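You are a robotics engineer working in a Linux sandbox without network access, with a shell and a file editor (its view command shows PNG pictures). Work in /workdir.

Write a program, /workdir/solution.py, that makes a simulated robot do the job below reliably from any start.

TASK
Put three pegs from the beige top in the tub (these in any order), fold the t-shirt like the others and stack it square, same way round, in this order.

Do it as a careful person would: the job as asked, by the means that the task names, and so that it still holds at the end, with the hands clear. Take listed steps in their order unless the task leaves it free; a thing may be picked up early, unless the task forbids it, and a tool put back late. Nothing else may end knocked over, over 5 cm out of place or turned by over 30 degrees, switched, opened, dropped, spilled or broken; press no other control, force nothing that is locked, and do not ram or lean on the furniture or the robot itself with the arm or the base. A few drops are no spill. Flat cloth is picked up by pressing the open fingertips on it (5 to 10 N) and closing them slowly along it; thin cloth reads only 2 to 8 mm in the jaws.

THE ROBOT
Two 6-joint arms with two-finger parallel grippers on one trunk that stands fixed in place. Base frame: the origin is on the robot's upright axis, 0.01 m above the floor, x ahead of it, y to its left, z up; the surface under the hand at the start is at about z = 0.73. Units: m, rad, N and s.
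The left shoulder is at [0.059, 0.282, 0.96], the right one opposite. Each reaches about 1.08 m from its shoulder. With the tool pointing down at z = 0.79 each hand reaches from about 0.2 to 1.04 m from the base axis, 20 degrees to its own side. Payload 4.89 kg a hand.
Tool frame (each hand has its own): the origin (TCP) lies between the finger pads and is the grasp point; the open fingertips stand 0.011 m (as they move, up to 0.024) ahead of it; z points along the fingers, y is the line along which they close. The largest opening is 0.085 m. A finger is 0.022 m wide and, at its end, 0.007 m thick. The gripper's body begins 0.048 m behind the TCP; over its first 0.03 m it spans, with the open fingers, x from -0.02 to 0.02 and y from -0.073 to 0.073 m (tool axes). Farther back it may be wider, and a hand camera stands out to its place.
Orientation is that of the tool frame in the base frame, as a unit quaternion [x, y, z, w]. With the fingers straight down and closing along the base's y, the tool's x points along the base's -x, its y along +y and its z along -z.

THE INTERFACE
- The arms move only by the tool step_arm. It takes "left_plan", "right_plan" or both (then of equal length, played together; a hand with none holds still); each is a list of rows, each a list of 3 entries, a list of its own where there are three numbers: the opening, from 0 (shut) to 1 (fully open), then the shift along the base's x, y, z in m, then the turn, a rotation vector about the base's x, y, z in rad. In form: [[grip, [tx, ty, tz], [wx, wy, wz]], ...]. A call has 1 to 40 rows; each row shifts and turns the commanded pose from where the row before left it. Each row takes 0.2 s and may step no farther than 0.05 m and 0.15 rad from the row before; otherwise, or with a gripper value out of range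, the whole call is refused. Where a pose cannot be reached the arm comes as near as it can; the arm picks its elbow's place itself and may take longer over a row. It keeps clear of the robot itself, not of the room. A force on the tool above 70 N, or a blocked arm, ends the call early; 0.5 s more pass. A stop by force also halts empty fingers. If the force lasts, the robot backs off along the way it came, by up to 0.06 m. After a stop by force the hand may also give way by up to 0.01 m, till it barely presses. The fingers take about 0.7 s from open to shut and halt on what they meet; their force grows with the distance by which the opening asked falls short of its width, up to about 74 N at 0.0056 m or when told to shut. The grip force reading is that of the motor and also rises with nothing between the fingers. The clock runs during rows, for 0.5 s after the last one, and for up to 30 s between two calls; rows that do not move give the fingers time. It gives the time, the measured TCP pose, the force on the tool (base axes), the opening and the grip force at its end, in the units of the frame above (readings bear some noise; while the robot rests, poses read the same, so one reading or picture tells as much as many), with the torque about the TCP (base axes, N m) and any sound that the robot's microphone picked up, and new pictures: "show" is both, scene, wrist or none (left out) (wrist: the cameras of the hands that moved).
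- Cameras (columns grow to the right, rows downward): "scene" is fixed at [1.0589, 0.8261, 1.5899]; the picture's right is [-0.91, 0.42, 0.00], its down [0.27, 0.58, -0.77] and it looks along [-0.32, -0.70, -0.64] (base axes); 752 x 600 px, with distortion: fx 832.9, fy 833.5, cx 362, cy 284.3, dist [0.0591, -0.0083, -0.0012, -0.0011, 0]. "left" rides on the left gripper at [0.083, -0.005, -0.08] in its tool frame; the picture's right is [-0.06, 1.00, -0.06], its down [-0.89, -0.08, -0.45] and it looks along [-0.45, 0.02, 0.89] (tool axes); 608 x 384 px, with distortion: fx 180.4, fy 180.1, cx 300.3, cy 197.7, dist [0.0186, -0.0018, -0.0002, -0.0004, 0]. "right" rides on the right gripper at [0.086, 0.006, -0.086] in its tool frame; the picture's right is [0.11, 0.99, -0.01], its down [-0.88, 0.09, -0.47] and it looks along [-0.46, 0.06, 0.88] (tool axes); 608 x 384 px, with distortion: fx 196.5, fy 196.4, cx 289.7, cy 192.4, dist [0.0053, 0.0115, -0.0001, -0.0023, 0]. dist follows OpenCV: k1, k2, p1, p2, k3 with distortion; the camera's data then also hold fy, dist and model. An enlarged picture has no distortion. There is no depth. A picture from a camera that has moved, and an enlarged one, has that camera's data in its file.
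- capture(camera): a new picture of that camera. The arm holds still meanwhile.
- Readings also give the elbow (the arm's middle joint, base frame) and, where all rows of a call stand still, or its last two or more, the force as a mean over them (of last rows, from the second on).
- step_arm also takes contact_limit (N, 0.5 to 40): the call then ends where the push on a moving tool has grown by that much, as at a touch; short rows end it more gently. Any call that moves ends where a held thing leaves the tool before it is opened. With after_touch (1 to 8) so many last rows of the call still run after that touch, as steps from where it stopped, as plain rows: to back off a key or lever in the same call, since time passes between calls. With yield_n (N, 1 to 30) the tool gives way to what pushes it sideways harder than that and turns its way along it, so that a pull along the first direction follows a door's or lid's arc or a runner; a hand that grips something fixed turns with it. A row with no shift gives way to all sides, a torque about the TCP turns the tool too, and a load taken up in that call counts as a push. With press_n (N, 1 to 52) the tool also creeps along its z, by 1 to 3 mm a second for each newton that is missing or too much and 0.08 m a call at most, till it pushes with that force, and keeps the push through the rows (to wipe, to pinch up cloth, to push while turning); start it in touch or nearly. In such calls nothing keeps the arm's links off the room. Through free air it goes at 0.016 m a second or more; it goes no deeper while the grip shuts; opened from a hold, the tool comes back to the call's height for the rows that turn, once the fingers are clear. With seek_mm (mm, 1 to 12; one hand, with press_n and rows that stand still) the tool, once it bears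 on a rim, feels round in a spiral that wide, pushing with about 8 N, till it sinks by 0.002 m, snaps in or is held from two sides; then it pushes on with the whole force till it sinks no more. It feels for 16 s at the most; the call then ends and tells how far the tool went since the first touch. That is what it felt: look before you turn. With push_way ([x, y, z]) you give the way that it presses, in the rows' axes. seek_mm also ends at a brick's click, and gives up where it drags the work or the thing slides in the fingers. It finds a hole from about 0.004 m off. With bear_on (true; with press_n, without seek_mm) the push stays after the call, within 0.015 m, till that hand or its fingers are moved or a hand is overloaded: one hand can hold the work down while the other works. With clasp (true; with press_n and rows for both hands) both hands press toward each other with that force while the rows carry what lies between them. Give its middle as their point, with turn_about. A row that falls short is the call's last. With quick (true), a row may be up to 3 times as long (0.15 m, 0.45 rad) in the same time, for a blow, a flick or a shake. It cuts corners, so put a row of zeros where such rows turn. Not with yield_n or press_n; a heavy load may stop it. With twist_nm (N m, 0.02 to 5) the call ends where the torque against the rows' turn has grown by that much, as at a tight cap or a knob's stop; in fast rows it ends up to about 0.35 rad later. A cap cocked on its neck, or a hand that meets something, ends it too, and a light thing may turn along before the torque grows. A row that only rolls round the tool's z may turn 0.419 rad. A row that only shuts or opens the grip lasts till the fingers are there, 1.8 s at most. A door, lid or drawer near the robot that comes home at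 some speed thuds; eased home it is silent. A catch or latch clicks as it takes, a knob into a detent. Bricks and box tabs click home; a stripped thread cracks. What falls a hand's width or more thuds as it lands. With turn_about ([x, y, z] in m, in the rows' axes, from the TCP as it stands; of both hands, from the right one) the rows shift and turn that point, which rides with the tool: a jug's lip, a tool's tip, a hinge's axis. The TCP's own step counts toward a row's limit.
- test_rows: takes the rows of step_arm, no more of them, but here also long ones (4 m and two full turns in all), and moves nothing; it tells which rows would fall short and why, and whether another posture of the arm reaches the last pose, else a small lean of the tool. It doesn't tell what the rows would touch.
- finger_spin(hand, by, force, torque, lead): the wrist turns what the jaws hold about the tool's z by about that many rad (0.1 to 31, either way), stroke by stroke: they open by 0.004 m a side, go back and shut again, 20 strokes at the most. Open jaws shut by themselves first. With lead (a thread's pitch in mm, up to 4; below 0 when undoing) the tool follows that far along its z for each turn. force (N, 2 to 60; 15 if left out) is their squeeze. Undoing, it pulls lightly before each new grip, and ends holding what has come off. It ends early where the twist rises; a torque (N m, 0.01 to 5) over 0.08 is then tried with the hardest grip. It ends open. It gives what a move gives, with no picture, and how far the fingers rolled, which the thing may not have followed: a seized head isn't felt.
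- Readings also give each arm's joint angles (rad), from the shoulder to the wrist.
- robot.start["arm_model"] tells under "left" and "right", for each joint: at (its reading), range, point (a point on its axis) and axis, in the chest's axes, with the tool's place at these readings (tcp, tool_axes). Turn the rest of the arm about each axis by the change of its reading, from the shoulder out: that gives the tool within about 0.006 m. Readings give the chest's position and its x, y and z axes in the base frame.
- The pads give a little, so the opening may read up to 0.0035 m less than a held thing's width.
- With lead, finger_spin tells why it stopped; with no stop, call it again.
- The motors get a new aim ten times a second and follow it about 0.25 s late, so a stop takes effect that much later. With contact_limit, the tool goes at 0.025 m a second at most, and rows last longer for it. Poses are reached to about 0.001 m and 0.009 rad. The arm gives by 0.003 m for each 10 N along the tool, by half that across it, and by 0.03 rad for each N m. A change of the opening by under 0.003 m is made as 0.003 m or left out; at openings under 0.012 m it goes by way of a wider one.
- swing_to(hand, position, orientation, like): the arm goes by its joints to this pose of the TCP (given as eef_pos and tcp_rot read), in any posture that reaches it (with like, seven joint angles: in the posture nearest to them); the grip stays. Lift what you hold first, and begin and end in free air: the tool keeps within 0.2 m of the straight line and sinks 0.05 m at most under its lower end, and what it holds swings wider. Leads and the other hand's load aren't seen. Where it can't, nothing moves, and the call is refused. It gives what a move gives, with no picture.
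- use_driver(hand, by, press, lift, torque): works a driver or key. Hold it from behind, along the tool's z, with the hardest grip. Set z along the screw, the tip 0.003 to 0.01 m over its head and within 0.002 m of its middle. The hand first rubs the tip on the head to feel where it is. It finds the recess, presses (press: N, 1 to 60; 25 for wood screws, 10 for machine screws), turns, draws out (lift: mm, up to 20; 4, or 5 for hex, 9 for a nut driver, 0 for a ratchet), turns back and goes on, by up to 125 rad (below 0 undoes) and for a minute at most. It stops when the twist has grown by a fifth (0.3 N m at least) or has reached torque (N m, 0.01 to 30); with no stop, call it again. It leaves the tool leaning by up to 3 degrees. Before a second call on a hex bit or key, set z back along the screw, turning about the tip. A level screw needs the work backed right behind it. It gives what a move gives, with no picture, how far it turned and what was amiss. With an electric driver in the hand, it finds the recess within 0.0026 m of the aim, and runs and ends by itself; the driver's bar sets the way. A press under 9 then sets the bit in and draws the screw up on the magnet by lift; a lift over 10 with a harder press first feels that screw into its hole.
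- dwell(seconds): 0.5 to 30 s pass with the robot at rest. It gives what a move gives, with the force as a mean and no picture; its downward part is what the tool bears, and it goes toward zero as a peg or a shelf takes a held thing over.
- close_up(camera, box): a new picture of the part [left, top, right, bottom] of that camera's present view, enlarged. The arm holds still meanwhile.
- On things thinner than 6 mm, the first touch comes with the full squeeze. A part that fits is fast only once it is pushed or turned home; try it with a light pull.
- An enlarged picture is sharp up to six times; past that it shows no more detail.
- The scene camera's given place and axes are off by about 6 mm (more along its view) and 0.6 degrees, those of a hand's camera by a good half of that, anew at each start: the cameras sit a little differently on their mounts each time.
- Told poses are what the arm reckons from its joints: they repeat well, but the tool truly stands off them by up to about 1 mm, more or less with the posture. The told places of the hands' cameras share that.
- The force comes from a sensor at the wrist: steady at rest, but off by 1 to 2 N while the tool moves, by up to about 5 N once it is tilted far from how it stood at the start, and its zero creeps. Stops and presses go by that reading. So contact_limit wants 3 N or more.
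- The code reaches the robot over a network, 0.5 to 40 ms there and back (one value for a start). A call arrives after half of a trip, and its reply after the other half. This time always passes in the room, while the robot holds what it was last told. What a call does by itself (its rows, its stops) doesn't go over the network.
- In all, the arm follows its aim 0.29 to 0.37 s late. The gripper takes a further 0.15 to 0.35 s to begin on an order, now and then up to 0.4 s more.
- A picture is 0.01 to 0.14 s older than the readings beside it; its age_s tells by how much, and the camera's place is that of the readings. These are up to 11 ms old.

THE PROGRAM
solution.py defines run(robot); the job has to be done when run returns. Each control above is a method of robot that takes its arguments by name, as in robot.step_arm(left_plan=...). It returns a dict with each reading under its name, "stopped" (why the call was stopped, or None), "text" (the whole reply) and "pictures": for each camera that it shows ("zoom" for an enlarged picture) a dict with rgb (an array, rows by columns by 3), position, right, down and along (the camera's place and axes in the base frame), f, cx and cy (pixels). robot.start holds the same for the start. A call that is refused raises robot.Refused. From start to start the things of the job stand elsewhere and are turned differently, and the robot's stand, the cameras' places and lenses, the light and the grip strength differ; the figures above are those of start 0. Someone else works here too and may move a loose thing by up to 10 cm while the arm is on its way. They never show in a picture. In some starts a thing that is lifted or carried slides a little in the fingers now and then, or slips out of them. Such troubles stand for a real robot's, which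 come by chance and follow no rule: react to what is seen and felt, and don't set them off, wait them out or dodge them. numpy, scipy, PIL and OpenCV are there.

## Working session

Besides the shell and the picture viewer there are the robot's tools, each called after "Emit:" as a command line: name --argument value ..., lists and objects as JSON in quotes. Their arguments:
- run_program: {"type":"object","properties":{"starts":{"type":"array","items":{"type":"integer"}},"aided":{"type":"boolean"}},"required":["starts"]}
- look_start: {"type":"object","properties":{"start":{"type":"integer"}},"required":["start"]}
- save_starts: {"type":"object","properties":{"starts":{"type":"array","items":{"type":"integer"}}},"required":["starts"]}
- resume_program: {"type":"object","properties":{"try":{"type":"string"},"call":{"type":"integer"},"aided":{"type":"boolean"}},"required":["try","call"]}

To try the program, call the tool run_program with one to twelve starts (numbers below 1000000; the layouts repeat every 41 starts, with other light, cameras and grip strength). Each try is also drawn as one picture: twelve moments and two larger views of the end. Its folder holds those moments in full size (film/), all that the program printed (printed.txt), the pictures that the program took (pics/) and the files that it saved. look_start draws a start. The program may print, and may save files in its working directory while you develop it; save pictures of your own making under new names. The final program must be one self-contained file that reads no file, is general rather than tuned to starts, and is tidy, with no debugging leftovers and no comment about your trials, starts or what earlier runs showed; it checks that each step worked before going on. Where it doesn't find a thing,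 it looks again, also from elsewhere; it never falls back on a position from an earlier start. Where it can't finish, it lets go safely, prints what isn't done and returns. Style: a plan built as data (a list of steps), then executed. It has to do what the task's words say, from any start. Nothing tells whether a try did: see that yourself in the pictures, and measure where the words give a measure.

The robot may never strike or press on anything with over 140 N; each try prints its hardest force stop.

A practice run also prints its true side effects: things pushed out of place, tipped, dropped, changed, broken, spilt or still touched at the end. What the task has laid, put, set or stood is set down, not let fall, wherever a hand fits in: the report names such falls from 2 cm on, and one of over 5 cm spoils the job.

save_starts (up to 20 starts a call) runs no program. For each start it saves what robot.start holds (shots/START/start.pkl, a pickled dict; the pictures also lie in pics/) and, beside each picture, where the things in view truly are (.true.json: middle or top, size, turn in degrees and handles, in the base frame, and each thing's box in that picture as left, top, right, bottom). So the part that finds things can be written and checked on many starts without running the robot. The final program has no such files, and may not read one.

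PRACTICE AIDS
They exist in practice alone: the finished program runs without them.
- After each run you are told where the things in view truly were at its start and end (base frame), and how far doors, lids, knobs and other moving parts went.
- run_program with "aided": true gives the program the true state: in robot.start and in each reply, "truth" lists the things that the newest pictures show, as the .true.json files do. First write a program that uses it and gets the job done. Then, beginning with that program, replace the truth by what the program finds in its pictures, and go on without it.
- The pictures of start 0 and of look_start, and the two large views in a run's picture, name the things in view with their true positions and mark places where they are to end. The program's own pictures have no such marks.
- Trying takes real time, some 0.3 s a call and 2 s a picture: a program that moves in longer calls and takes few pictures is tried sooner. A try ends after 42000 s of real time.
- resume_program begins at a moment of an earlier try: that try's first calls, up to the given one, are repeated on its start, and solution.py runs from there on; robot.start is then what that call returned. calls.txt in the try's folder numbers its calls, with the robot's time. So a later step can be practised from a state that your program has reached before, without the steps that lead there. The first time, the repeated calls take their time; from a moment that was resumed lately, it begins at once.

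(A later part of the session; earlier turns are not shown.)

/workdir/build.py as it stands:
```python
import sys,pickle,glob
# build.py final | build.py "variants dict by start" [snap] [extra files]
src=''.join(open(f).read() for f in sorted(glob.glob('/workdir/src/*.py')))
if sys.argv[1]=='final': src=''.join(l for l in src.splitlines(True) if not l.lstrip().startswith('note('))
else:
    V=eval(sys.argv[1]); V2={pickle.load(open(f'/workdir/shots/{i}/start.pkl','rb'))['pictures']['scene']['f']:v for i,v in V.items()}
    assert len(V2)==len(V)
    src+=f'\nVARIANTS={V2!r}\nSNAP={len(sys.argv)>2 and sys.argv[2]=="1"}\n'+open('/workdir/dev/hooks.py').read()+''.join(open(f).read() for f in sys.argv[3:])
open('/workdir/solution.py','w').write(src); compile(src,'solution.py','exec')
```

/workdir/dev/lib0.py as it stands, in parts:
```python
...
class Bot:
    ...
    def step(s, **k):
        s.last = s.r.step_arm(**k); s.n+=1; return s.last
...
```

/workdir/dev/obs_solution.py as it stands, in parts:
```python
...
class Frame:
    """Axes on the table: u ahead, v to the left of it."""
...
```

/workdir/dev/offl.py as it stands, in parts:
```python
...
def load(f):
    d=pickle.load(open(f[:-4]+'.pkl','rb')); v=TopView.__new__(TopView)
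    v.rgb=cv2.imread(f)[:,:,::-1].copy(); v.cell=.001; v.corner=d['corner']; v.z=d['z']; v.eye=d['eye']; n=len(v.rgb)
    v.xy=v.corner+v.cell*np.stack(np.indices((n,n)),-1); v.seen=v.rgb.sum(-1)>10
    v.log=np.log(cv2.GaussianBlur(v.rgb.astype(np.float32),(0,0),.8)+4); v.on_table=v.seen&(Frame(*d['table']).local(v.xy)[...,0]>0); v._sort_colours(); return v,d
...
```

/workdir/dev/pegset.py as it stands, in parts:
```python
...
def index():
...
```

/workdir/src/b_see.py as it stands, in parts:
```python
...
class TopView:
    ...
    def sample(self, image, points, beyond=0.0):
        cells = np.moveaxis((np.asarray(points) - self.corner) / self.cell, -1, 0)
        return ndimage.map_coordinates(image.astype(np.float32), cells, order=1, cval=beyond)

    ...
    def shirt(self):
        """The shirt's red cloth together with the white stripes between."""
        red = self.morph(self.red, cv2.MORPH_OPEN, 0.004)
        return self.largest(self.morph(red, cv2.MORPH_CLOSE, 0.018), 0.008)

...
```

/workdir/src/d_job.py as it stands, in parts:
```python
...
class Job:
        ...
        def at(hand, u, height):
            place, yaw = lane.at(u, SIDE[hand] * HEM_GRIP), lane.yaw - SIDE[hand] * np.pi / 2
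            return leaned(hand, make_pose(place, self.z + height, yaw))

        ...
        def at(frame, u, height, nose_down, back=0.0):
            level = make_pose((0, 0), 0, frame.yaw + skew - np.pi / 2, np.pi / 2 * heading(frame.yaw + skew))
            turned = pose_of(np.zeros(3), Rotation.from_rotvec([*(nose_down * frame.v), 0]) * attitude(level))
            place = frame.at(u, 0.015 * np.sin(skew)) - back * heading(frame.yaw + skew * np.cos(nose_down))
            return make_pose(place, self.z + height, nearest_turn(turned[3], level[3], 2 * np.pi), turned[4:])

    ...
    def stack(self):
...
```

```bash
cd /workdir && sed -n 288,445p src/d_job.py
```

```text
        upright = [make_pose(xy, self.z, nearest_turn(bearing(ends[1] - ends[0]), 0)) for xy in ends]
        hand, poses = handiest(lambda hand: [leaned(hand, pose, span=EASY_STRETCH) for pose in upright])
        first, last = (skimming(pose, 0.012, self.z + 0.0082) for pose in poses)
        self.travel(hand, shifted(first, z=0.03), gap=0.012)
        self.arms.move(hand, first, last, leaned(hand, shifted(last, z=0.06)), speed=0.1)

    def comb_cuff(self, side, begin, end):
        end = min(end, self.room(self.lie, side, 0.08, 0.15) - 0.02)
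        self.comb((0.108, side * begin), (0.115, side * end))

    def room(self, frame, side, near, far):
        """How far the table is free of tub and pile to one side of a frame's u axis."""
        u, v = frame.local(np.vstack([self.tub.border(), self.pile.border()])).T
        return np.min(side * v, where=(u > near) & (u < far) & (side * v > 0), initial=0.3)

    def free_range(self, frame):
        """How far the spread shirt may shift to the right and to the left of a frame."""
        parts = ((0.03, 0.14, CUFF_TOP[1]), (0.14, 0.19, 0.2), (0.19, 0.4, HALF_BODY + 0.02))
        return [side * min(self.room(frame, side, near, far) - half for near, far, half in parts)
                for side in (-1, 1)]

    # ------------------------------------------------------------ turning the shirt over

    def look_at_front(self):
        """Finds how the shirt lies face up, slides it in from the table's edge and gives its outline."""
        for attempt in range(4):
            region = Frame(self.shirt_at, self.table.yaw).box(-0.22, 0.2, -0.24, 0.24)
            view, blob = self.find("shirt", region, above=self.shirt_at - 0.1 * self.table.u)
            self.shirt_at, points = view.xy[blob].mean(0), view.outline(blob)
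            self.lie = fit_shirt(view, blob, across_stripes(view, blob, self.table.yaw + np.pi), 0.035)
            margin = self.table.local(points)[:, 0].min()
            note("hem margin", margin)
            if margin > 0.012 or attempt == 3:
                return self.lie.local(points)
            self.slide(self.lie.at(0.15, 0), 0.025, (0.03 - margin) * self.table.u)

    def open_hem(self):
        """Combs out a corner of the hem that lies turned over."""
        corners = np.array([(SHIRT_LENGTH, -HALF_BODY), (SHIRT_LENGTH, HALF_BODY)])
        for _ in range(4):
            edge = self.look_at_front()
            folds = [edge[np.linalg.norm(edge - corner, axis=1).argmin()] for corner in corners]
            corner, fold = max(zip(corners, folds), key=lambda pair: length(pair[0] - pair[1]))
            depth = length(corner - fold)
            note("corner", depth)
            if depth < 0.028:
                return
            out = (corner - fold) / depth
            self.comb(fold - (depth + 0.025) * out, corner + 0.015 * out)
        raise Trouble("the hem does not lie open")

    def open_cuffs(self):
        """Combs out a cuff that lies turned over; a whole sleeve falls open as the shirt is lifted."""
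        edge = self.look_at_front()
        for side, _ in product((1, -1), range(2)):
            folds = spans(edge * [1, side], [0.085, 0.11])[:, 1]
            if folds.min() > 0.142 and folds.max() < OPEN_CUFF:
                note("front cuff", side, folds)
                self.comb_cuff(side, 2 * folds.min() - CUFF_TOP[1] - 0.017, 0.21)
                edge = self.look_at_front()

    def take_hem(self):
        """Lifts the hem a little with a hand near each of its corners."""
        for _ in range(4):
            edge, lie = self.look_at_front(), self.lie
            poses = {}
            for hand in HANDS:
                v = -SIDE[hand] * HEM_GRIP
                spot = lie.at(spans(edge[:, ::-1], [v])[0, 1] - 0.005, v)
                poses[hand] = self.pinch_pose(hand, spot, -lie.u, -SIDE[hand] * np.pi / 2, dip=0.06)
            if self.pinch(poses, 0.03, -lie.u):
                self.arms.follow({hand: [shifted(poses[hand], z=0.07)] for hand in HANDS}, speed=0.15)
                if self.holds_cloth(*HANDS):
                    return
                back = {hand: [shifted(poses[hand], 0.02 * lie.u, 0.012)] for hand in HANDS}
                self.arms.follow(back, speed=0.1)
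                self.let_go(HANDS, SLIDE_OFF * lie.u)
        raise Trouble("the hem was not caught")

    def lane(self):
        """Where to lay the turned shirt: between pile and tub, near both arms."""
        lane = self.table.moved(0.025, self.table.local(self.shirt_at)[1])
        right, left = self.free_range(lane)
        note("lane", right, left)
        return lane.moved(0, max(left - 0.035, min(left - 0.01, (left + right) / 2)))

    def turn_over(self):
        """Hangs the shirt by its hem before the table's edge and draws it back on, face down."""
        def at(hand, u, height):
            place, yaw = lane.at(u, SIDE[hand] * HEM_GRIP), lane.yaw - SIDE[hand] * np.pi / 2
            return leaned(hand, make_pose(place, self.z + height, yaw))

        def through(stations, speed):
            self.arms.follow({hand: [at(hand, *station) for station in stations] for hand in HANDS}, speed)

        self.take_hem()
        lane, end = self.lane(), SHIRT_LENGTH - 0.028
        while end > 0.2 and not all(reaches(hand, at(hand, end + SLIDE_OFF, 0.02)) for hand in HANDS):
            end -= 0.005
        through([(0.055, 0.15), (0.025, 0.3), (-0.105, 0.37), (-0.095, 0.22)], 0.2)
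        through([(0.025, 0.2), (0.155, 0.124), (end - 0.03, 0.03), (end, 0.016)], 0.08)
        self.let_go(HANDS, SLIDE_OFF * lane.u)
        self.lie = lane.moved(end + 0.028 - SHIRT_LENGTH)

    def look_at_back(self):
        """Finds how the turned shirt lies and gives its outline; only its front has stripes."""
        view, blob = self.find("shirt", self.lie.world(OUTLINE * [1.15, 1.1] - [0.03, 0]))
        self.lie = fit_shirt(view, blob, self.lie.yaw, 0.4)
        if view.red[view.inside(self.lie.box(0.08, SHIRT_LENGTH, -HALF_BODY, HALF_BODY))].mean() < 0.8:
            raise Trouble("the shirt does not lie spread on its face")
        return self.lie.local(view.outline(blob))

    def settle(self):
        """Slides the shirt till it lies clear of the table's edge, the tub and the pile."""
        for attempt in range(3):
            edge, lie = self.look_at_back(), self.lie
            margin = self.table.local(lie.at(0, np.array([-0.06, 0.06])))[:, 0].min()
            right, left = self.free_range(lie.moved(max(0.02 - margin, 0)))
            ahead = 0.025 - margin if margin < 0.008 else 0.0
            aside = min(left - 0.01, (left + right) / 2) if min(left, -right) < 0.005 else 0.0
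            note("settle margin", margin, right, left)
            shift = ahead * lie.u + np.clip(aside, -0.04, 0.04) * lie.v
            if length(shift) < 0.012 or attempt == 2:
                return edge
            self.slide(lie.at(0.175, 0) + 0.07 * shift / length(shift), 0.015, shift)

    def spread_sleeves(self):
        """Combs open the cuffs that have flopped over; one that lies underneath is left as it is."""
        edge = self.look_at_back()
        for side in (1, -1):
            for reach in (0.145, 0.21, 0.21):
                note("cuff", side, spans(edge * [1, side], [0.11, 0.135])[:, 1])
                if (spans(edge * [1, side], [0.11, 0.135])[:, 1] > [OPEN_CUFF, OPEN_CUFF - 0.015]).all():
                    break
                before = self.lie
                self.comb_cuff(side, 0.1, reach)
                edge = self.look_at_back()
                dragged = side * before.local(self.lie.at(0.11, 0))[1]
                note("dragged", dragged)
                if dragged > 0.015:
                    edge = self.settle()
                    break

    # ------------------------------------------------------------ folding

    def outline(self, half_width):
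        """The outline of the shirt at its full length, in the frame it lies in."""
        view, blob = self.find("shirt", self.lie.box(-0.03, 0.39, -half_width, half_width), 0.008,
                               above=self.lie.at(0.16, 0), lowest=0.3)
        edge = self.lie.local(view.outline(blob))
        hem = edge[edge[:, 0] > 0.3, 1]
        if not hem.min(initial=0) < 0 < hem.max(initial=0):
            raise Trouble("the shirt no longer lies straight")
        return edge

    def fold_sides(self):
        """Turns in whatever lies beyond the fold lines, and looks after each move."""
        edge = self.outline(CUFF_TOP[1] + 0.03)
```

```bash
cd /workdir && cat dev/phase.py; cat rs.py; ls -d runs/122_*; df -h . | tail -1
```

```text
# phase.py RUNGLOB step[:which] ... : top views per start
exec(open('/workdir/dev/offl.py').read().replace("__main__","x"))
rows=[]
for d in sorted(glob.glob('/workdir/runs/'+sys.argv[1])):
    T=[]
    for spec in sys.argv[2:]:
        name,_,which=spec.partition(':')
        fs=sorted(glob.glob(f'{d}/v*_{name}.jpg'))
        if which and fs: fs=[fs[int(which)]]
        for f in fs:
            v,x=load(f); b=v.shirt()
            if b is None: continue
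            fr=Frame(v.xy[b].mean(0),x['table'][1]+np.pi); h=.25 if name not in('check_stack','fold_half','stack') else .14; c=2*h/230
            U,V=np.meshgrid(-h+c*np.arange(230),-h+c*np.arange(230),indexing='ij'); P=fr.at(U,V)
            sm=cv2.GaussianBlur(v.rgb,(0,0),c*400)
            im=np.clip(1.35*np.stack([v.sample(sm[...,k],P) for k in (2,1,0)],-1),0,255).astype(np.uint8).copy()
            cv2.putText(im,d.split('start')[1]+' '+f.split('/')[-1][1:13],(3,13),0,.42,(255,0,0),1); T.append(im)
    rows.append(T)
n=max(map(len,rows))
cv2.imwrite('/workdir/pics/m0.png',np.vstack([np.hstack(T+[T[0]*0]*(n-len(T))) for T in rows]))
import sys,glob,pickle,re,os,numpy as np
# rs.py RUN step "variants" snap [last step]: solution that goes on from the first call of a step in the tries of RUN
run,step,V=sys.argv[1],sys.argv[2],eval(sys.argv[3]); snap=len(sys.argv)>4 and sys.argv[4]=='1'; stop=sys.argv[5] if len(sys.argv)>5 else None
ST={}
for d in sorted(glob.glob(f'runs/{run}_*')):
    st=int(d.split('start')[1]); log=open(d+'/log.txt').read()
    m=re.search(r'^\[(\d+)\] '+step+r'[/ ]',log,re.M)
    if not m: continue
    n=int(m[1])-1
    if os.environ.get('AT'):
        AT=eval(os.environ['AT'])
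        if st not in AT: continue
        n=int(re.findall(r'^\[(\d+)\] '+AT[st][0]+' ',log,re.M)[AT[st][1]])
    x=pickle.load(open(sorted(glob.glob(d+f'/v*_{step}.pkl'))[0],'rb')); x.pop('truth')
    clock=float(open(d+'/calls.txt').read().split('\n%d '%n)[1].split()[0])
    x['fv']=float(re.search(r'fence \[ *\S+ +([-\d.]+)',log)[1]); x['K']=V.get(st,V.get('all',{}))
    p=re.search(r'packet \(\(([\d.]+)\), \(([\d.]+)',log); x['packet']=p and (float(p[1]),float(p[2]))
    ST[clock]=x; print(os.path.basename(d),n,end='; ')
os.system(f'python3 build.py "{{}}" {int(snap)}')
open('solution.py','a').write(f'''
from numpy import array
ST={ST!r}
def _restore(j):
    x=ST[min(ST,key=lambda c:abs(c-j.arms.reading['clock']))]
    j.z=x['z0']; j.table=Frame(*x['table']); j.tub=Box(Frame(*x['tub']),.1,.1); j.pile=Box(Frame(*x['pile']),.169,.152)
    if 'back' in x: j.lie=Frame(*x['back']); j.shirt_at=j.lie.at(.18,0)
    else: j.shirt_at=j.table.at(.2,0)
    if x['packet'] and 'back' in x: j.packet=Box(j.lie.moved(x['packet'][0]/2),*x['packet'])
    j.arms.fence=j.table.moved(.25,x['fv'],np.pi/2)
    for h in HANDS: j.arms.mounts[h].error=x['err'][h]
_n=[s.__name__ for _,s in PLAN]
PLAN=[('restore',_restore)]+PLAN[_n.index({step!r}):{f"_n.index({stop!r})+1" if stop else ""}]
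'''+''.join(open(f).read() for f in os.environ.get('X','').split()))
runs/122_start1034
runs/122_start1047
runs/122_start1050
runs/122_start106
runs/122_start1060
runs/122_start166
runs/122_start215
runs/122_start223
runs/122_start35
runs/122_start40
runs/122_start75
runs/122_start79
/dev/vda        252G  8.0G   74G  10% /
```

```bash
cd /workdir && rm -f pics/m0.png; cat > dev/ph2.py <<'EOF'
# ph2.py size RUN_start ... -- step[:which] ...
exec(open('/workdir/dev/offl.py').read().replace("__main__","x"))
a=sys.argv[1:]; N=int(a[0]); k=a.index('--')
rows=[]
for nm in a[1:k]:
    d='/workdir/runs/'+nm.replace('_','_start')
    T=[]
    for spec in a[k+1:]:
        name,_,which=spec.partition(':')
        fs=sorted(glob.glob(f'{d}/v*_{name}.jpg'))
        if which and fs: fs=[fs[int(which)]]
        for f in fs:
            v,x=load(f); b=v.shirt()
            if b is None: continue
            fr=Frame(v.xy[b].mean(0),x['table'][1]+np.pi); h=.22 if name not in('check_stack','stack') else .14; c=2*h/N
            U,V=np.meshgrid(-h+c*np.arange(N),-h+c*np.arange(N),indexing='ij'); P=fr.at(U,V)
            sm=cv2.GaussianBlur(v.rgb,(0,0),c*400)
            im=np.clip(1.35*np.stack([v.sample(sm[...,k],P) for k in (2,1,0)],-1),0,255).astype(np.uint8).copy()
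            cv2.putText(im,nm+' '+f.split('/')[-1][1:13],(3,13),0,.42,(255,0,0),1); T.append(im)
    rows.append(T)
n=max(map(len,rows))
cv2.imwrite('/workdir/pics/m0.png',np.vstack([np.hstack(T+[np.zeros((N,N,3),np.uint8)]*(n-len(T))) for T in rows]))
EOF
python3 dev/ph2.py 330 122_40 122_215 122_1060 122_106 -- fold_sides fold_half:-1 check_stack; grep -h -A12 "fold_sides" runs/122_start40/log.txt | grep -v "^--" | cut -c1-200 | head -50
```

```text
[134] fold_sides/outline/find/look t=255.2 w=460 | l [0.5008, 0.4603, 1.0828] F[0.1, 0.6, 0.2] g0.0123 0.1 
[135] fold_sides/outline/find/look t=258.7 w=463 | r [0.7584, -0.1325, 1.217] F[1.1, 0.5, 0.0] g0.0115 0.3 
   view v136_fold_sides right [ 0.669 -0.138  1.289]
turn_in right [-0.   -0.05] [0.  0.8]
[137] fold_sides/turn_in/pinch t=262.7 w=466 | r [0.7817, 0.0645, 0.7887] F[0.9, 0.4, 1.3] g0.0357 0.1 
[138] fold_sides/turn_in/pinch t=263.6 w=466 | r [0.7828, 0.0648, 0.7701] F[1.1, 0.6, 1.0] g0.0357 0.1 
[139] fold_sides/turn_in/pinch t=267.4 w=492 | r [0.7832, 0.0466, 0.7621] F[1.5, 1.2, 6.1] g0.0021 43.7 
[140] fold_sides/turn_in t=271.3 w=529 | r [0.7843, -0.1327, 0.7793] F[3.8, -0.4, -1.8] g0.0018 44.0 
[141] fold_sides/turn_in/let_go t=272.6 w=540 | r [0.7842, -0.1327, 0.7793] F[4.0, -0.4, -1.7] g0.0175 0.1 
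[142] fold_sides/turn_in/let_go t=274.2 w=548 | r [0.7852, -0.1776, 0.8363] F[3.3, -0.2, -3.0] g0.0175 0.1 
[143] fold_sides/outline/find/look t=276.9 w=550 | r [0.7567, -0.1315, 1.2167] F[0.9, 0.7, 0.3] g0.0175 0.0 
   view v144_fold_sides right [ 0.667 -0.136  1.289]
strip sleeve_fold [[-116, 80], [-205, 77], [-131, 84], [-132, 102], [-131, 116]]
turn_in right [ 0.6  -0.05] [0.16 0.8 ]
[145] fold_sides/turn_in/pinch t=280.2 w=553 | r [0.9745, -0.0168, 0.7908] F[0.7, 1.5, 1.6] g0.0336 0.1 
[146] fold_sides/turn_in/pinch t=281.1 w=555 | r [0.9731, -0.0165, 0.7714] F[0.1, 0.5, 1.0] g0.0336 0.1 
[147] fold_sides/turn_in/pinch t=284.9 w=588 | r [0.9736, -0.033, 0.7631] F[-0.4, 1.9, 7.2] g0.0024 43.6 
[148] fold_sides/turn_in t=288.0 w=620 | r [0.992, -0.1049, 0.7784] F[3.5, 0.2, -2.1] g0.0024 43.6 
[149] fold_sides/turn_in/let_go t=289.3 w=630 | r [0.9919, -0.1048, 0.7783] F[3.3, 0.1, -2.0] g0.0185 0.1 
[150] fold_sides/turn_in/let_go t=290.9 w=638 | r [0.9924, -0.15, 0.8371] F[3.5, -0.4, -2.3] g0.0185 0.0 
[151] fold_sides/outline/find/look t=293.8 w=640 | r [0.7571, -0.1306, 1.2163] F[1.6, 0.9, 0.2] g0.0185 0.1 
   view v152_fold_sides right [ 0.667 -0.136  1.288]
strip hem_fold [[-113, 72], [-202, 81], [-133, 70], [-132, 61], [-131, 56]]
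turn_in right [0.   0.05] [-0.  -0.8]
[153] fold_sides/turn_in/pinch t=297.0 w=643 | r [0.7871, -0.3154, 0.7886] F[1.2, 0.7, 1.3] g0.0364 0.0 
[154] fold_sides/turn_in/pinch t=297.8 w=648 | r [0.7879, -0.3158, 0.7701] F[1.2, 0.1, 0.7] g0.0364 0.1 
[155] fold_sides/turn_in/pinch t=301.7 w=693 | r [0.7882, -0.2976, 0.7624] F[1.8, 0.2, 5.2] g0.0021 43.4 
[156] fold_sides/turn_in t=305.3 w=732 | r [0.7843, -0.1186, 0.7797] F[0.0, 1.5, 5.2] g0.0018 43.9 
[157] fold_sides/turn_in/let_go t=306.6 w=742 | r [0.7842, -0.1187, 0.7797] F[0.3, 1.3, 5.2] g0.0175 0.0 
[158] fold_sides/turn_in/let_go t=308.2 w=755 | r [0.7834, -0.0735, 0.8356] F[1.0, 1.9, 4.5] g0.0175 0.0 
[159] fold_sides/outline/find/look t=311.0 w=756 | r [0.7583, -0.1315, 1.217] F[0.6, 0.1, 0.9] g0.0175 0.2 
   view v160_fold_sides right [ 0.669 -0.136  1.289]
strip sleeve_fold [[-65, 75], [-68, 88], [-64, 75], [-94, 65], [-94, 55]]
turn_in right [0.16 0.05] [ 0.52 -0.63]
[161] fold_sides/turn_in/pinch t=314.3 w=759 | r [0.9746, -0.2407, 0.7906] F[1.2, 0.3, 1.0] g0.0336 0.0 
[162] fold_sides/turn_in/pinch t=315.2 w=762 | r [0.9754, -0.2417, 0.7708] F[0.5, 0.6, 1.1] g0.0336 0.1 
[163] fold_sides/turn_in/pinch t=319.0 w=799 | r [0.9755, -0.2255, 0.7629] F[1.2, -0.7, 6.3] g0.0024 43.4 
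[164] fold_sides/turn_in t=321.8 w=831 | r [0.9824, -0.1531, 0.7797] F[-0.1, 0.6, 4.0] g0.0024 44.3 
[165] fold_sides/turn_in/let_go t=323.1 w=842 | r [0.9824, -0.1532, 0.7798] F[0.0, 0.6, 3.9] g0.0185 0.1 
[166] fold_sides/turn_in/let_go t=324.7 w=854 | r [0.9803, -0.11, 0.8382] F[-0.6, 1.0, 3.3] g0.0185 0.1 
[167] fold_sides/outline/find/look t=329.0 w=857 | r [0.8221, -0.1916, 1.0882] F[2.2, -0.2, 0.5] g0.0185 0.1 
   view v168_fold_sides right [ 0.826 -0.128  1.184]
strip hem_fold [[-67, 73], [-70, 86], [-67, 76], [-66, 68], [-62, 54]]
[169] fold_half/take_shoulders/outline/find/look t=330.2 w=859 | r [0.8378, -0.189, 1.0178] F[1.4, 0.5, 0.2] g0.0185 0.1 
   view v170_fold_half right [ 0.843 -0.124  1.112]
grips {'left': ((0.0168), (0.0672)), 'right': ((0.0013), (-0.0639))}
[171] fold_half/take_shoulders/pinch t=334.6 w=862 | r [0.4992, -0.3994, 1.0826] F[1.4, 0.9, 1.0] g0.0185 0.0 
[172] fold_half/take_shoulders/pinch t=338.2 w=864 | l [0.7162, -0.0523, 0.8442] F[-0.6, 0.8, -0.6] g0.0444 0.1 | r [0.6973, -0.1868, 0.8457] F[1.4, 0.7, 1.1] g0.0444 0.1 
[173] fold_half/take_shoulders/pinch t=339.2 w=868 | l [0.7166, -0.0522, 0.7725] F[0.2, 0.7, 0.0] g0.0444 0.0 | r [0.697, -0.1863, 0.7724] F[1.4, 0.5, 0.6] g0.0444 0.1 
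[174] fold_half/take_shoulders/pinch t=343.5 w=936 | l [0.739, -0.0528, 0.7647] F[-0.5, 0.8, 4.9] g0.0035 44.1 | r [0.7186, -0.1869, 0.7645] F[0.0, 0.9, 4.9] g0.0032 43.7 
```

View /workdir/pics/m0.png

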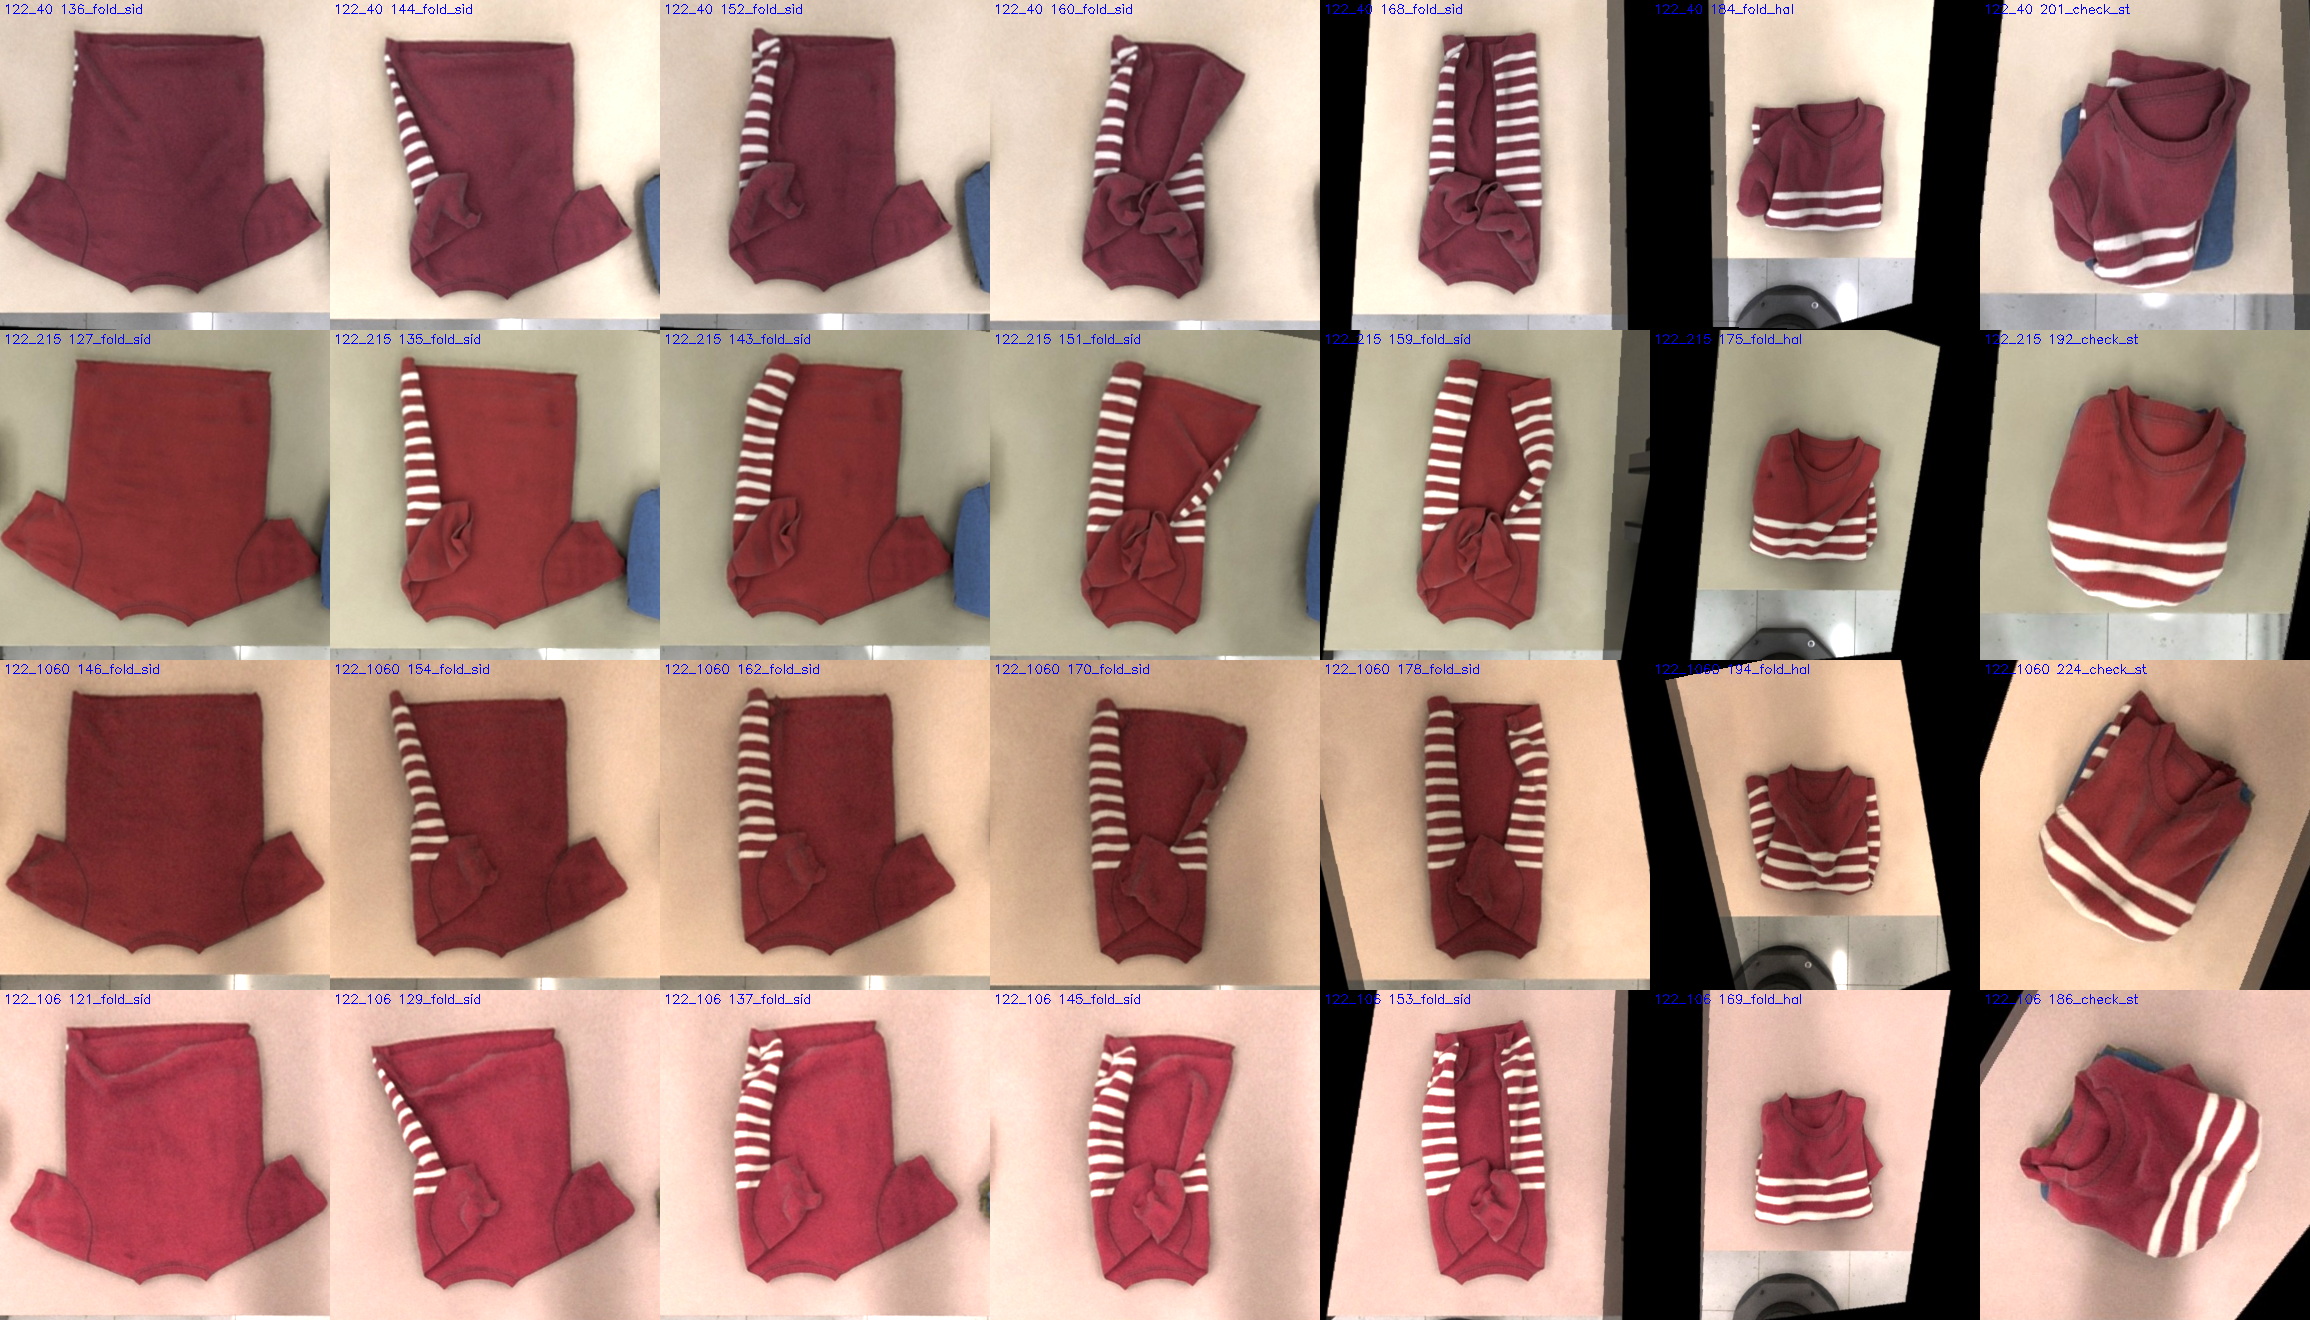

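```bash
cd /workdir && cat > /tmp/c.py <<'EOF'
import glob,re,numpy as np
R=[]
for d in sorted(glob.glob('runs/*_start*')):
    run=int(d.split('/')[1].split('_')[0])
    if run<95: continue
    try: log=open(d+'/log.txt').read()
    except: continue
    if 'turn_over' not in log or 'strip sleeve_fold' not in log: continue
    g=re.findall(r'fold_sides/turn_in t=.*?g([\d.]+) ([\d.]+)',log)
    s=re.findall(r'strip (\w+) (.*)',log)
    h=re.findall(r'turn_over/\S*through t=.*?g([\d.]+) [\d.]+ .*?g([\d.]+)',log)
    first=eval(s[0][1])
    R.append((first[-1][1],d[5:],[a[0][0] for a in s],[float(x[0])*1000 for x in g],g[0][1],h[-1:] ,[f[1] for f in first], len(re.findall('spread_sleeves/comb_cuff/comb t',log))))
for r in sorted(R): print(*r)
EOF
python3 /tmp/c.py | cut -c1-170 | awk 'NR%2==0'
```

```text
73 114_start221 ['s', 's'] [1.6, 2.0] 79.4 [] [81, 80, 77, 77, 73] 0
74 106_start144 ['s', 's'] [3.2, 2.4] 27.9 [] [81, 81, 78, 79, 74] 0
76 107_start214 ['s', 's', 'h'] [1.5, 1.5, 2.1] 68.7 [] [81, 81, 77, 80, 76] 0
77 099_start68 ['s', 's', 'h'] [1.5, 2.1, 2.1] 93.4 [] [75, 76, 73, 77, 77] 3
77 114_start209 ['s', 's'] [2.0, 2.0] 92.5 [] [79, 79, 78, 80, 77] 0
80 096_start139 ['s', 's'] [1.9, 2.5] 59.0 [] [73, 76, 73, 77, 80] 0
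81 114_start222 ['s', 's'] [2.5, 1.5] 84.9 [] [79, 82, 84, 84, 81] 0
84 114_start218 ['s', 's', 'h'] [2.4, 3.5, 2.9] 32.9 [] [76, 79, 78, 84, 84] 0
86 106_start146 ['s', 's', 'h'] [2.0, 3.6, 2.7] 54.8 [] [74, 76, 79, 82, 86] 5
89 114_start219 ['s', 'f', 's', 'h'] [2.6, 1.9, 1.6, 2.6] 89.2 [] [80, 80, 78, 86, 89] 0
91 096_start131 ['s', 's', 'h'] [2.0, 2.5, 2.0] 76.3 [] [70, 75, 77, 85, 91] 5
92 098_start26 ['s', 's', 'h'] [1.6, 2.9, 2.9] 43.8 [] [71, 77, 77, 87, 92] 6
93 105_start106 ['s', 's', 'h'] [1.9, 1.9, 2.2] 75.9 [] [74, 78, 80, 87, 93] 6
97 107_start209 ['s', 's'] [2.5, 2.0] 92.9 [] [84, 86, 85, 92, 97] 0
99 122_start1060 ['s', 'f', 's', 'h'] [2.4, 2.4, 2.0, 2.0] 83.5 [] [74, 78, 78, 87, 99] 8
105 096_start136 ['s', 's', 'h'] [3.0, 3.7, 3.0] 28.1 [] [74, 80, 80, 83, 105] 6
116 122_start40 ['s', 'h', 's', 'h'] [1.8, 2.4, 1.8, 2.4] 44.0 [] [80, 77, 84, 102, 116] 10
119 099_start64 ['s', 'h', 's', 'h'] [2.4, 2.0, 3.6, 2.4] 37.4 [] [74, 79, 79, 90, 119] 9
120 122_start1047 ['s', 'h', 's', 'h'] [2.9, 2.4, 2.4, 2.4] 43.2 [] [79, 84, 84, 103, 120] 9
122 098_start29 ['s', 'h', 's', 'h'] [2.3, 2.0, 1.6, 2.0] 27.9 [] [81, 81, 80, 89, 122] 0
122 099_start70 ['s', 'h', 's', 'h'] [2.5, 2.0, 1.5, 1.5] 62.5 [] [73, 73, 73, 91, 122] 3
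123 099_start27 ['s', 'h', 's', 'h'] [2.0, 2.0, 2.5, 2.5] 54.0 [] [74, 75, 77, 88, 123] 0
124 096_start128 ['s', 'h', 's', 'h'] [3.2, 2.4, 2.9, 4.0] 22.7 [] [72, 74, 71, 90, 124] 4
124 105_start111 ['s', 'h', 's', 'h'] [2.1, 2.8, 2.1, 2.1] 71.3 [] [80, 82, 81, 99, 124] 3
124 107_start212 ['s', 'h', 's', 'h'] [2.1, 2.1, 2.1, 1.8] 94.5 [] [77, 79, 75, 95, 124] 2
125 107_start210 ['s', 'h', 's', 'h'] [2.5, 2.2, 2.5, 2.5] 52.0 [] [80, 85, 80, 101, 125] 0
126 096_start133 ['s', 'h', 's', 'h'] [2.9, 2.0, 2.0, 2.4] 51.7 [] [76, 77, 73, 104, 126] 10
126 105_start102 ['s', 'h', 's', 'h'] [2.0, 2.0, 1.7, 2.0] 80.4 [] [75, 83, 84, 102, 126] 4
126 107_start211 ['s', 'h', 's', 'h'] [2.7, 2.3, 2.7, 1.6] 9.8 [] [82, 86, 84, 101, 126] 0
126 120_start42 ['s', 'h', 's', 'h'] [2.3, 2.3, 3.2, 2.9] 30.3 [] [74, 77, 75, 99, 126] 7
127 098_start24 ['s', 'h', 's'] [2.4, 1.5, 2.0] 77.5 [] [73, 77, 77, 95, 127] 5
127 106_start172 ['s', 'h', 's', 'h'] [2.3, 2.3, 2.8, 2.3] 26.0 [] [80, 88, 87, 107, 127] 10
128 096_start142 ['s', 'h', 's', 'h'] [1.9, 1.5, 1.5, 2.8] 40.5 [] [72, 78, 78, 97, 128] 6
128 106_start151 ['s', 'h', 's', 'h'] [2.3, 2.1, 2.3, 2.3] 55.7 [] [83, 84, 81, 107, 128] 0
128 107_start205 ['s', 'h', 's'] [2.3, 2.3, 2.3] 28.5 [] [84, 87, 83, 103, 128] 0
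128 122_start79 ['s', 'h', 's', 'h'] [3.2, 2.3, 2.3, 2.7] 9.1 [] [76, 79, 75, 105, 128] 5
129 099_start26 ['s', 'h', 's', 'h'] [2.6, 2.6, 2.6, 1.9] 43.7 [] [73, 80, 78, 105, 129] 6
129 105_start104 ['s', 'h', 's', 'h'] [2.2, 1.9, 1.5, 1.9] 28.8 [] [90, 93, 87, 103, 129] 0
129 122_start35 ['s', 'h', 's'] [3.2, 2.4, 1.6] 5.5 [] [75, 78, 74, 102, 129] 6
130 105_start105 ['s', 'h', 's', 'h'] [3.2, 2.5, 4.0, 2.5] 26.2 [] [72, 75, 72, 102, 130] 11
130 114_start152 ['s', 'h', 's', 'h'] [2.4, 2.4, 2.4, 3.6] 34.6 [] [75, 78, 72, 108, 130] 10
131 114_start150 ['s', 'h', 's', 'h'] [2.5, 2.1, 2.5, 2.5] 34.1 [] [78, 82, 82, 108, 131] 6
132 105_start103 ['s', 'h', 's', 'h'] [2.0, 2.0, 2.0, 2.0] 75.7 [] [80, 81, 76, 103, 132] 6
132 105_start110 ['s', 'h', 's', 'h'] [2.4, 2.0, 2.4, 2.8] 23.6 [] [75, 80, 78, 109, 132] 7
132 106_start152 ['s', 'h', 's'] [1.6, 2.4, 2.4] 34.8 [] [78, 80, 74, 109, 132] 10
132 122_start106 ['s', 'h', 's', 'h'] [1.9, 1.9, 1.9, 2.2] 75.8 [] [75, 82, 77, 104, 132] 6
135 122_start75 ['s', 'h', 's', 'h'] [2.4, 2.0, 2.4, 2.4] 62.8 [] [76, 78, 73, 101, 135] 12
```

```bash
cd /workdir && cat build.py; ls dev; ls -d runs/120_* runs/114_*; ls runs/114_start221 | head -8
```

```text
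import sys,pickle,glob
# build.py final | build.py "variants dict by start" [snap] [extra files]
src=''.join(open(f).read() for f in sorted(glob.glob('/workdir/src/*.py')))
if sys.argv[1]=='final': src=''.join(l for l in src.splitlines(True) if not l.lstrip().startswith('note('))
else:
    V=eval(sys.argv[1]); V2={pickle.load(open(f'/workdir/shots/{i}/start.pkl','rb'))['pictures']['scene']['f']:v for i,v in V.items()}
    assert len(V2)==len(V)
    src+=f'\nVARIANTS={V2!r}\nSNAP={len(sys.argv)>2 and sys.argv[2]=="1"}\n'+open('/workdir/dev/hooks.py').read()+''.join(open(f).read() for f in sys.argv[3:])
open('/workdir/solution.py','w').write(src); compile(src,'solution.py','exec')
ba.py
common.py
creep.py
e1.py
e2.py
e3.py
ed.py
endsheet.py
fin.py
finq.py
front2.pkl
front2.py
front3.py
fronts.py
gaps.py
hemf.py
hooks.py
joints.py
last.sh
lastrel.sh
lib0.py
moved.py
neck.py
obs_solution.py
offl.py
p95.py
pegeval.py
pegset.pkl
pegset.py
ph2.py
phase.py
piles.py
pk.py
probe_wall.py
rawv.py
rel.py
release.py
release_upright.py
relsheet.sh
rep.sh
rl.py
side.py
sides.py
smooth.py
steep.py
stepstack.py
stepstack2.py
stepstack3.py
stepstack4.py
strips.sh
t_see.py
takeshot.py
tmp.py
tops.py
trio.py
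tubs.py
vis.py
vp99.py
x_stub.py
yaw.pkl
yaw.py
yaw2.py
runs/114_start106
runs/114_start150
runs/114_start152
runs/114_start166
runs/114_start209
runs/114_start215
runs/114_start218
runs/114_start219
runs/114_start220
runs/114_start221
runs/114_start222
runs/114_start223
runs/120_start114
runs/120_start155
runs/120_start196
runs/120_start42
calls.txt
film
film.png
log.txt
pics
printed.txt
solution.py
v005_survey.jpg
```

```bash
cd /workdir && cat dev/hooks.py; cat dev/stepstack4.py | head -40
```

```text
# ---- development hooks
import time as _time, pickle as _pickle, sys as _sys, traceback as _tb
_run = run
class _Spy:
    def __init__(s, robot):
        s.r = robot; s.start = robot.start; s.Refused = robot.Refused; s.n = 0; s.t0 = _time.time(); s.log = open('log.txt', 'w', buffering=1); s.truth = None; s.k = 0
    def note(s, *a):
        import re; print(re.sub(r'(\d\.\d{4})\d+', r'\1', ' '.join(map(str, a)).replace('np.float64', '')), file=s.log)
    def where(s):
        return '/'.join(f.name for f in _tb.extract_stack() if hasattr(Job, f.name) and f.name not in ('travel', '__init__'))
    def __getattr__(s, name):
        def call(**k):
            w = s.where()
            cloth = name == 'step_arm' and not w.startswith(('survey', 'stow')) and 'look' not in w and w and (any(0 < k[p][-1][0] < .2 or k[p][-1][0] == 0 for p in k if p.endswith('_plan')))
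            L = getattr(s.r, name)(**k); s.n += 1
            if L.get('truth'): s.truth = L['truth']
            if name == 'step_arm':
                s.note(f"[{s.n}] {w} t={L['clock']:.1f} w={_time.time()-s.t0:.0f}", *[f"| {h[0]} {L[h+'_eef_pos']} F{L[h+'_contact_force']} g{L[h+'_finger_gap']} {L[h+'_grip_force']}" for h in HANDS if h+'_plan' in k], (L['stopped'] or '')[:150])
                if SNAP and not w.startswith(('survey', 'stow')) and 'look' not in w and any(k[p][-1][0] == 0 and L[p[:-5]+'_finger_gap'] > .0005 for p in k if p.endswith('_plan')):
                    p = s.r.capture(camera='scene')['pictures']['scene']; s.n += 1
                    cv2.imwrite(f's{s.n:03d}_{w.split("/")[0]}.jpg', p['rgb'][:, :, ::-1])
            return L
        return call
_view = Job.view
def _view2(self, hand, points, height, zoom=True):
    v = _view(self, hand, points, height, zoom); s = self.arms.robot
    im = v.rgb[:, :, ::-1].copy(); im[~v.seen] //= 2
    name = f'v{s.n:03d}_{s.where().split("/")[0]}'
    cv2.imwrite(name + '.jpg', im, [1, 93])
    _pickle.dump(dict(corner=v.corner, z=v.z, eye=v.eye, hand=hand, truth=s.truth, err={h: self.arms.mounts[h].error for h in HANDS}, z0=self.z,
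        **{k: (f.origin, f.yaw) for k, f in (('table', self.table), ('back', self.lie), ('pile', self.pile and self.pile.frame), ('tub', self.tub and self.tub.frame)) if f}), open(name + '.pkl', 'wb'))
    s.note('   view', name, hand, np.round(v.eye, 3))
    return v
Job.view = _view2
def run(robot):
    spy = _Spy(robot)
    K.update(VARIANTS.get(robot.start['pictures'].get('scene',{}).get('f'), {})) if 'K' in globals() else 0
    globals()['note'] = spy.note
    jobs = []; init = Job.__init__
    def init2(self, r): init(self, r); jobs.append(self)
    Job.__init__ = init2
    try: _run(spy)
    finally:
        j = jobs[0]
        spy.note('z', j.z, 'table', j.table and (j.table.origin, j.table.yaw), 'pile', j.pile and (j.pile.frame.origin, j.pile.frame.yaw, j.pile[1:]), 'err', {h: np.round(j.arms.mounts[h].error*1000, 1) for h in HANDS})

_pl=Arms._play
def _pl2(self,rows,**o):
    want={h:self.tool(h)[0]+np.sum([r[1] for r in rows[h]],0) for h in rows}
    r=_pl(self,rows,**o)
    for h in rows:
        e=self.tool(h)[0]-want[h]
        if not r and 'press_n' not in o and length(e)>.006: note('SHORT',h,np.round(e,3),self.reading[h+'_joint angles'],self.reading[h+'_elbow'],round(pose_stretch(h,self.pose(h)),3),self.reading['text'][:400].replace('\n',' ').split('clock')[0])
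    return r
Arms._play=_pl2

def _shot(j, tag):
    r = j.arms.robot
    if not hasattr(j, 'sc'): j.sc = r.capture(camera='scene')['pictures']['scene']
    p = j.sc; ray = camera_axes(p) @ (np.array([*j.pile.frame.origin, j.z + .1]) - p['position'])
    c = np.array([p['cx'], p['cy']]) + p['f'] * ray[:2] / ray[2]; h = p['f'] * .16 / ray[2]
    c = np.clip(c, h, np.array([752, 600]) - h - 1)
    z = r.close_up(camera='scene', box=[int(x) for x in (*(c - h), *(c + h))])['pictures']['zoom']
    cv2.imwrite(f's{r.n:03d}_{tag}.jpg', z['rgb'][:, :, ::-1])
    cv2.imwrite(f'w{r.n:03d}_{tag}.jpg', r.capture(camera='right')['pictures']['right']['rgb'][:, :, ::-1])
def _stack(self):
    self.find_pile(self.pile.frame.origin)
    lift, lay, leave = self.take_packet()
    self.arms.move("right", *lift, speed=0.14); _shot(self, 'lift')
    for p in lay: self.arms.move("right", p, speed=0.08); _shot(self, 'lay')
    self.arms.move("right", leave[0], speed=0.008, gap=0.05)
    self.arms.move("right", *leave[1:], speed=0.08)
PLAN = [(n, _stack if s is Job.stack else s) for n, s in PLAN]
Job.stand_clear=lambda j:None
```

```bash
cd /workdir && rm -f pics/m0.png; python3 dev/ph2.py 300 122_75 122_79 122_1047 -- fold_sides:-1 fold_half:-1 stack check_stack; grep -h -E "packet|choice|result|hem \[" runs/122_start75/log.txt runs/122_start79/log.txt | grep -v '^\['| cut -c1-200
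```

```text
hem [((-0.0116), (0.0836)), ((-0.0058), (-0.0669))]
packet ((0.1627), (0.1581)) [0.0510 0.0281] -0.0323
packet ((0.1548), (0.1592)) [-0.0389  0.0328] -0.0490
choice ((0.15), 0.27, 0.44) 0.0408
result [0.196 0.132] [-12.  41.   6.  -4.] 0.06 pile [0.168 0.152]
hem [((-0.0152), (0.0753)), ((-0.0189), (-0.0777))]
packet ((0.1653), (0.1547)) [ 0.0444 -0.0224 ] 0.0131
packet ((0.1629), (0.1555)) [-0.0410 -0.0258] 0.0268
choice ((0.0), 0.12, 1.5) 0.0410
result [0.177 0.137] [12. -1. -3. -3.] -0.04 pile [0.169 0.152]
```

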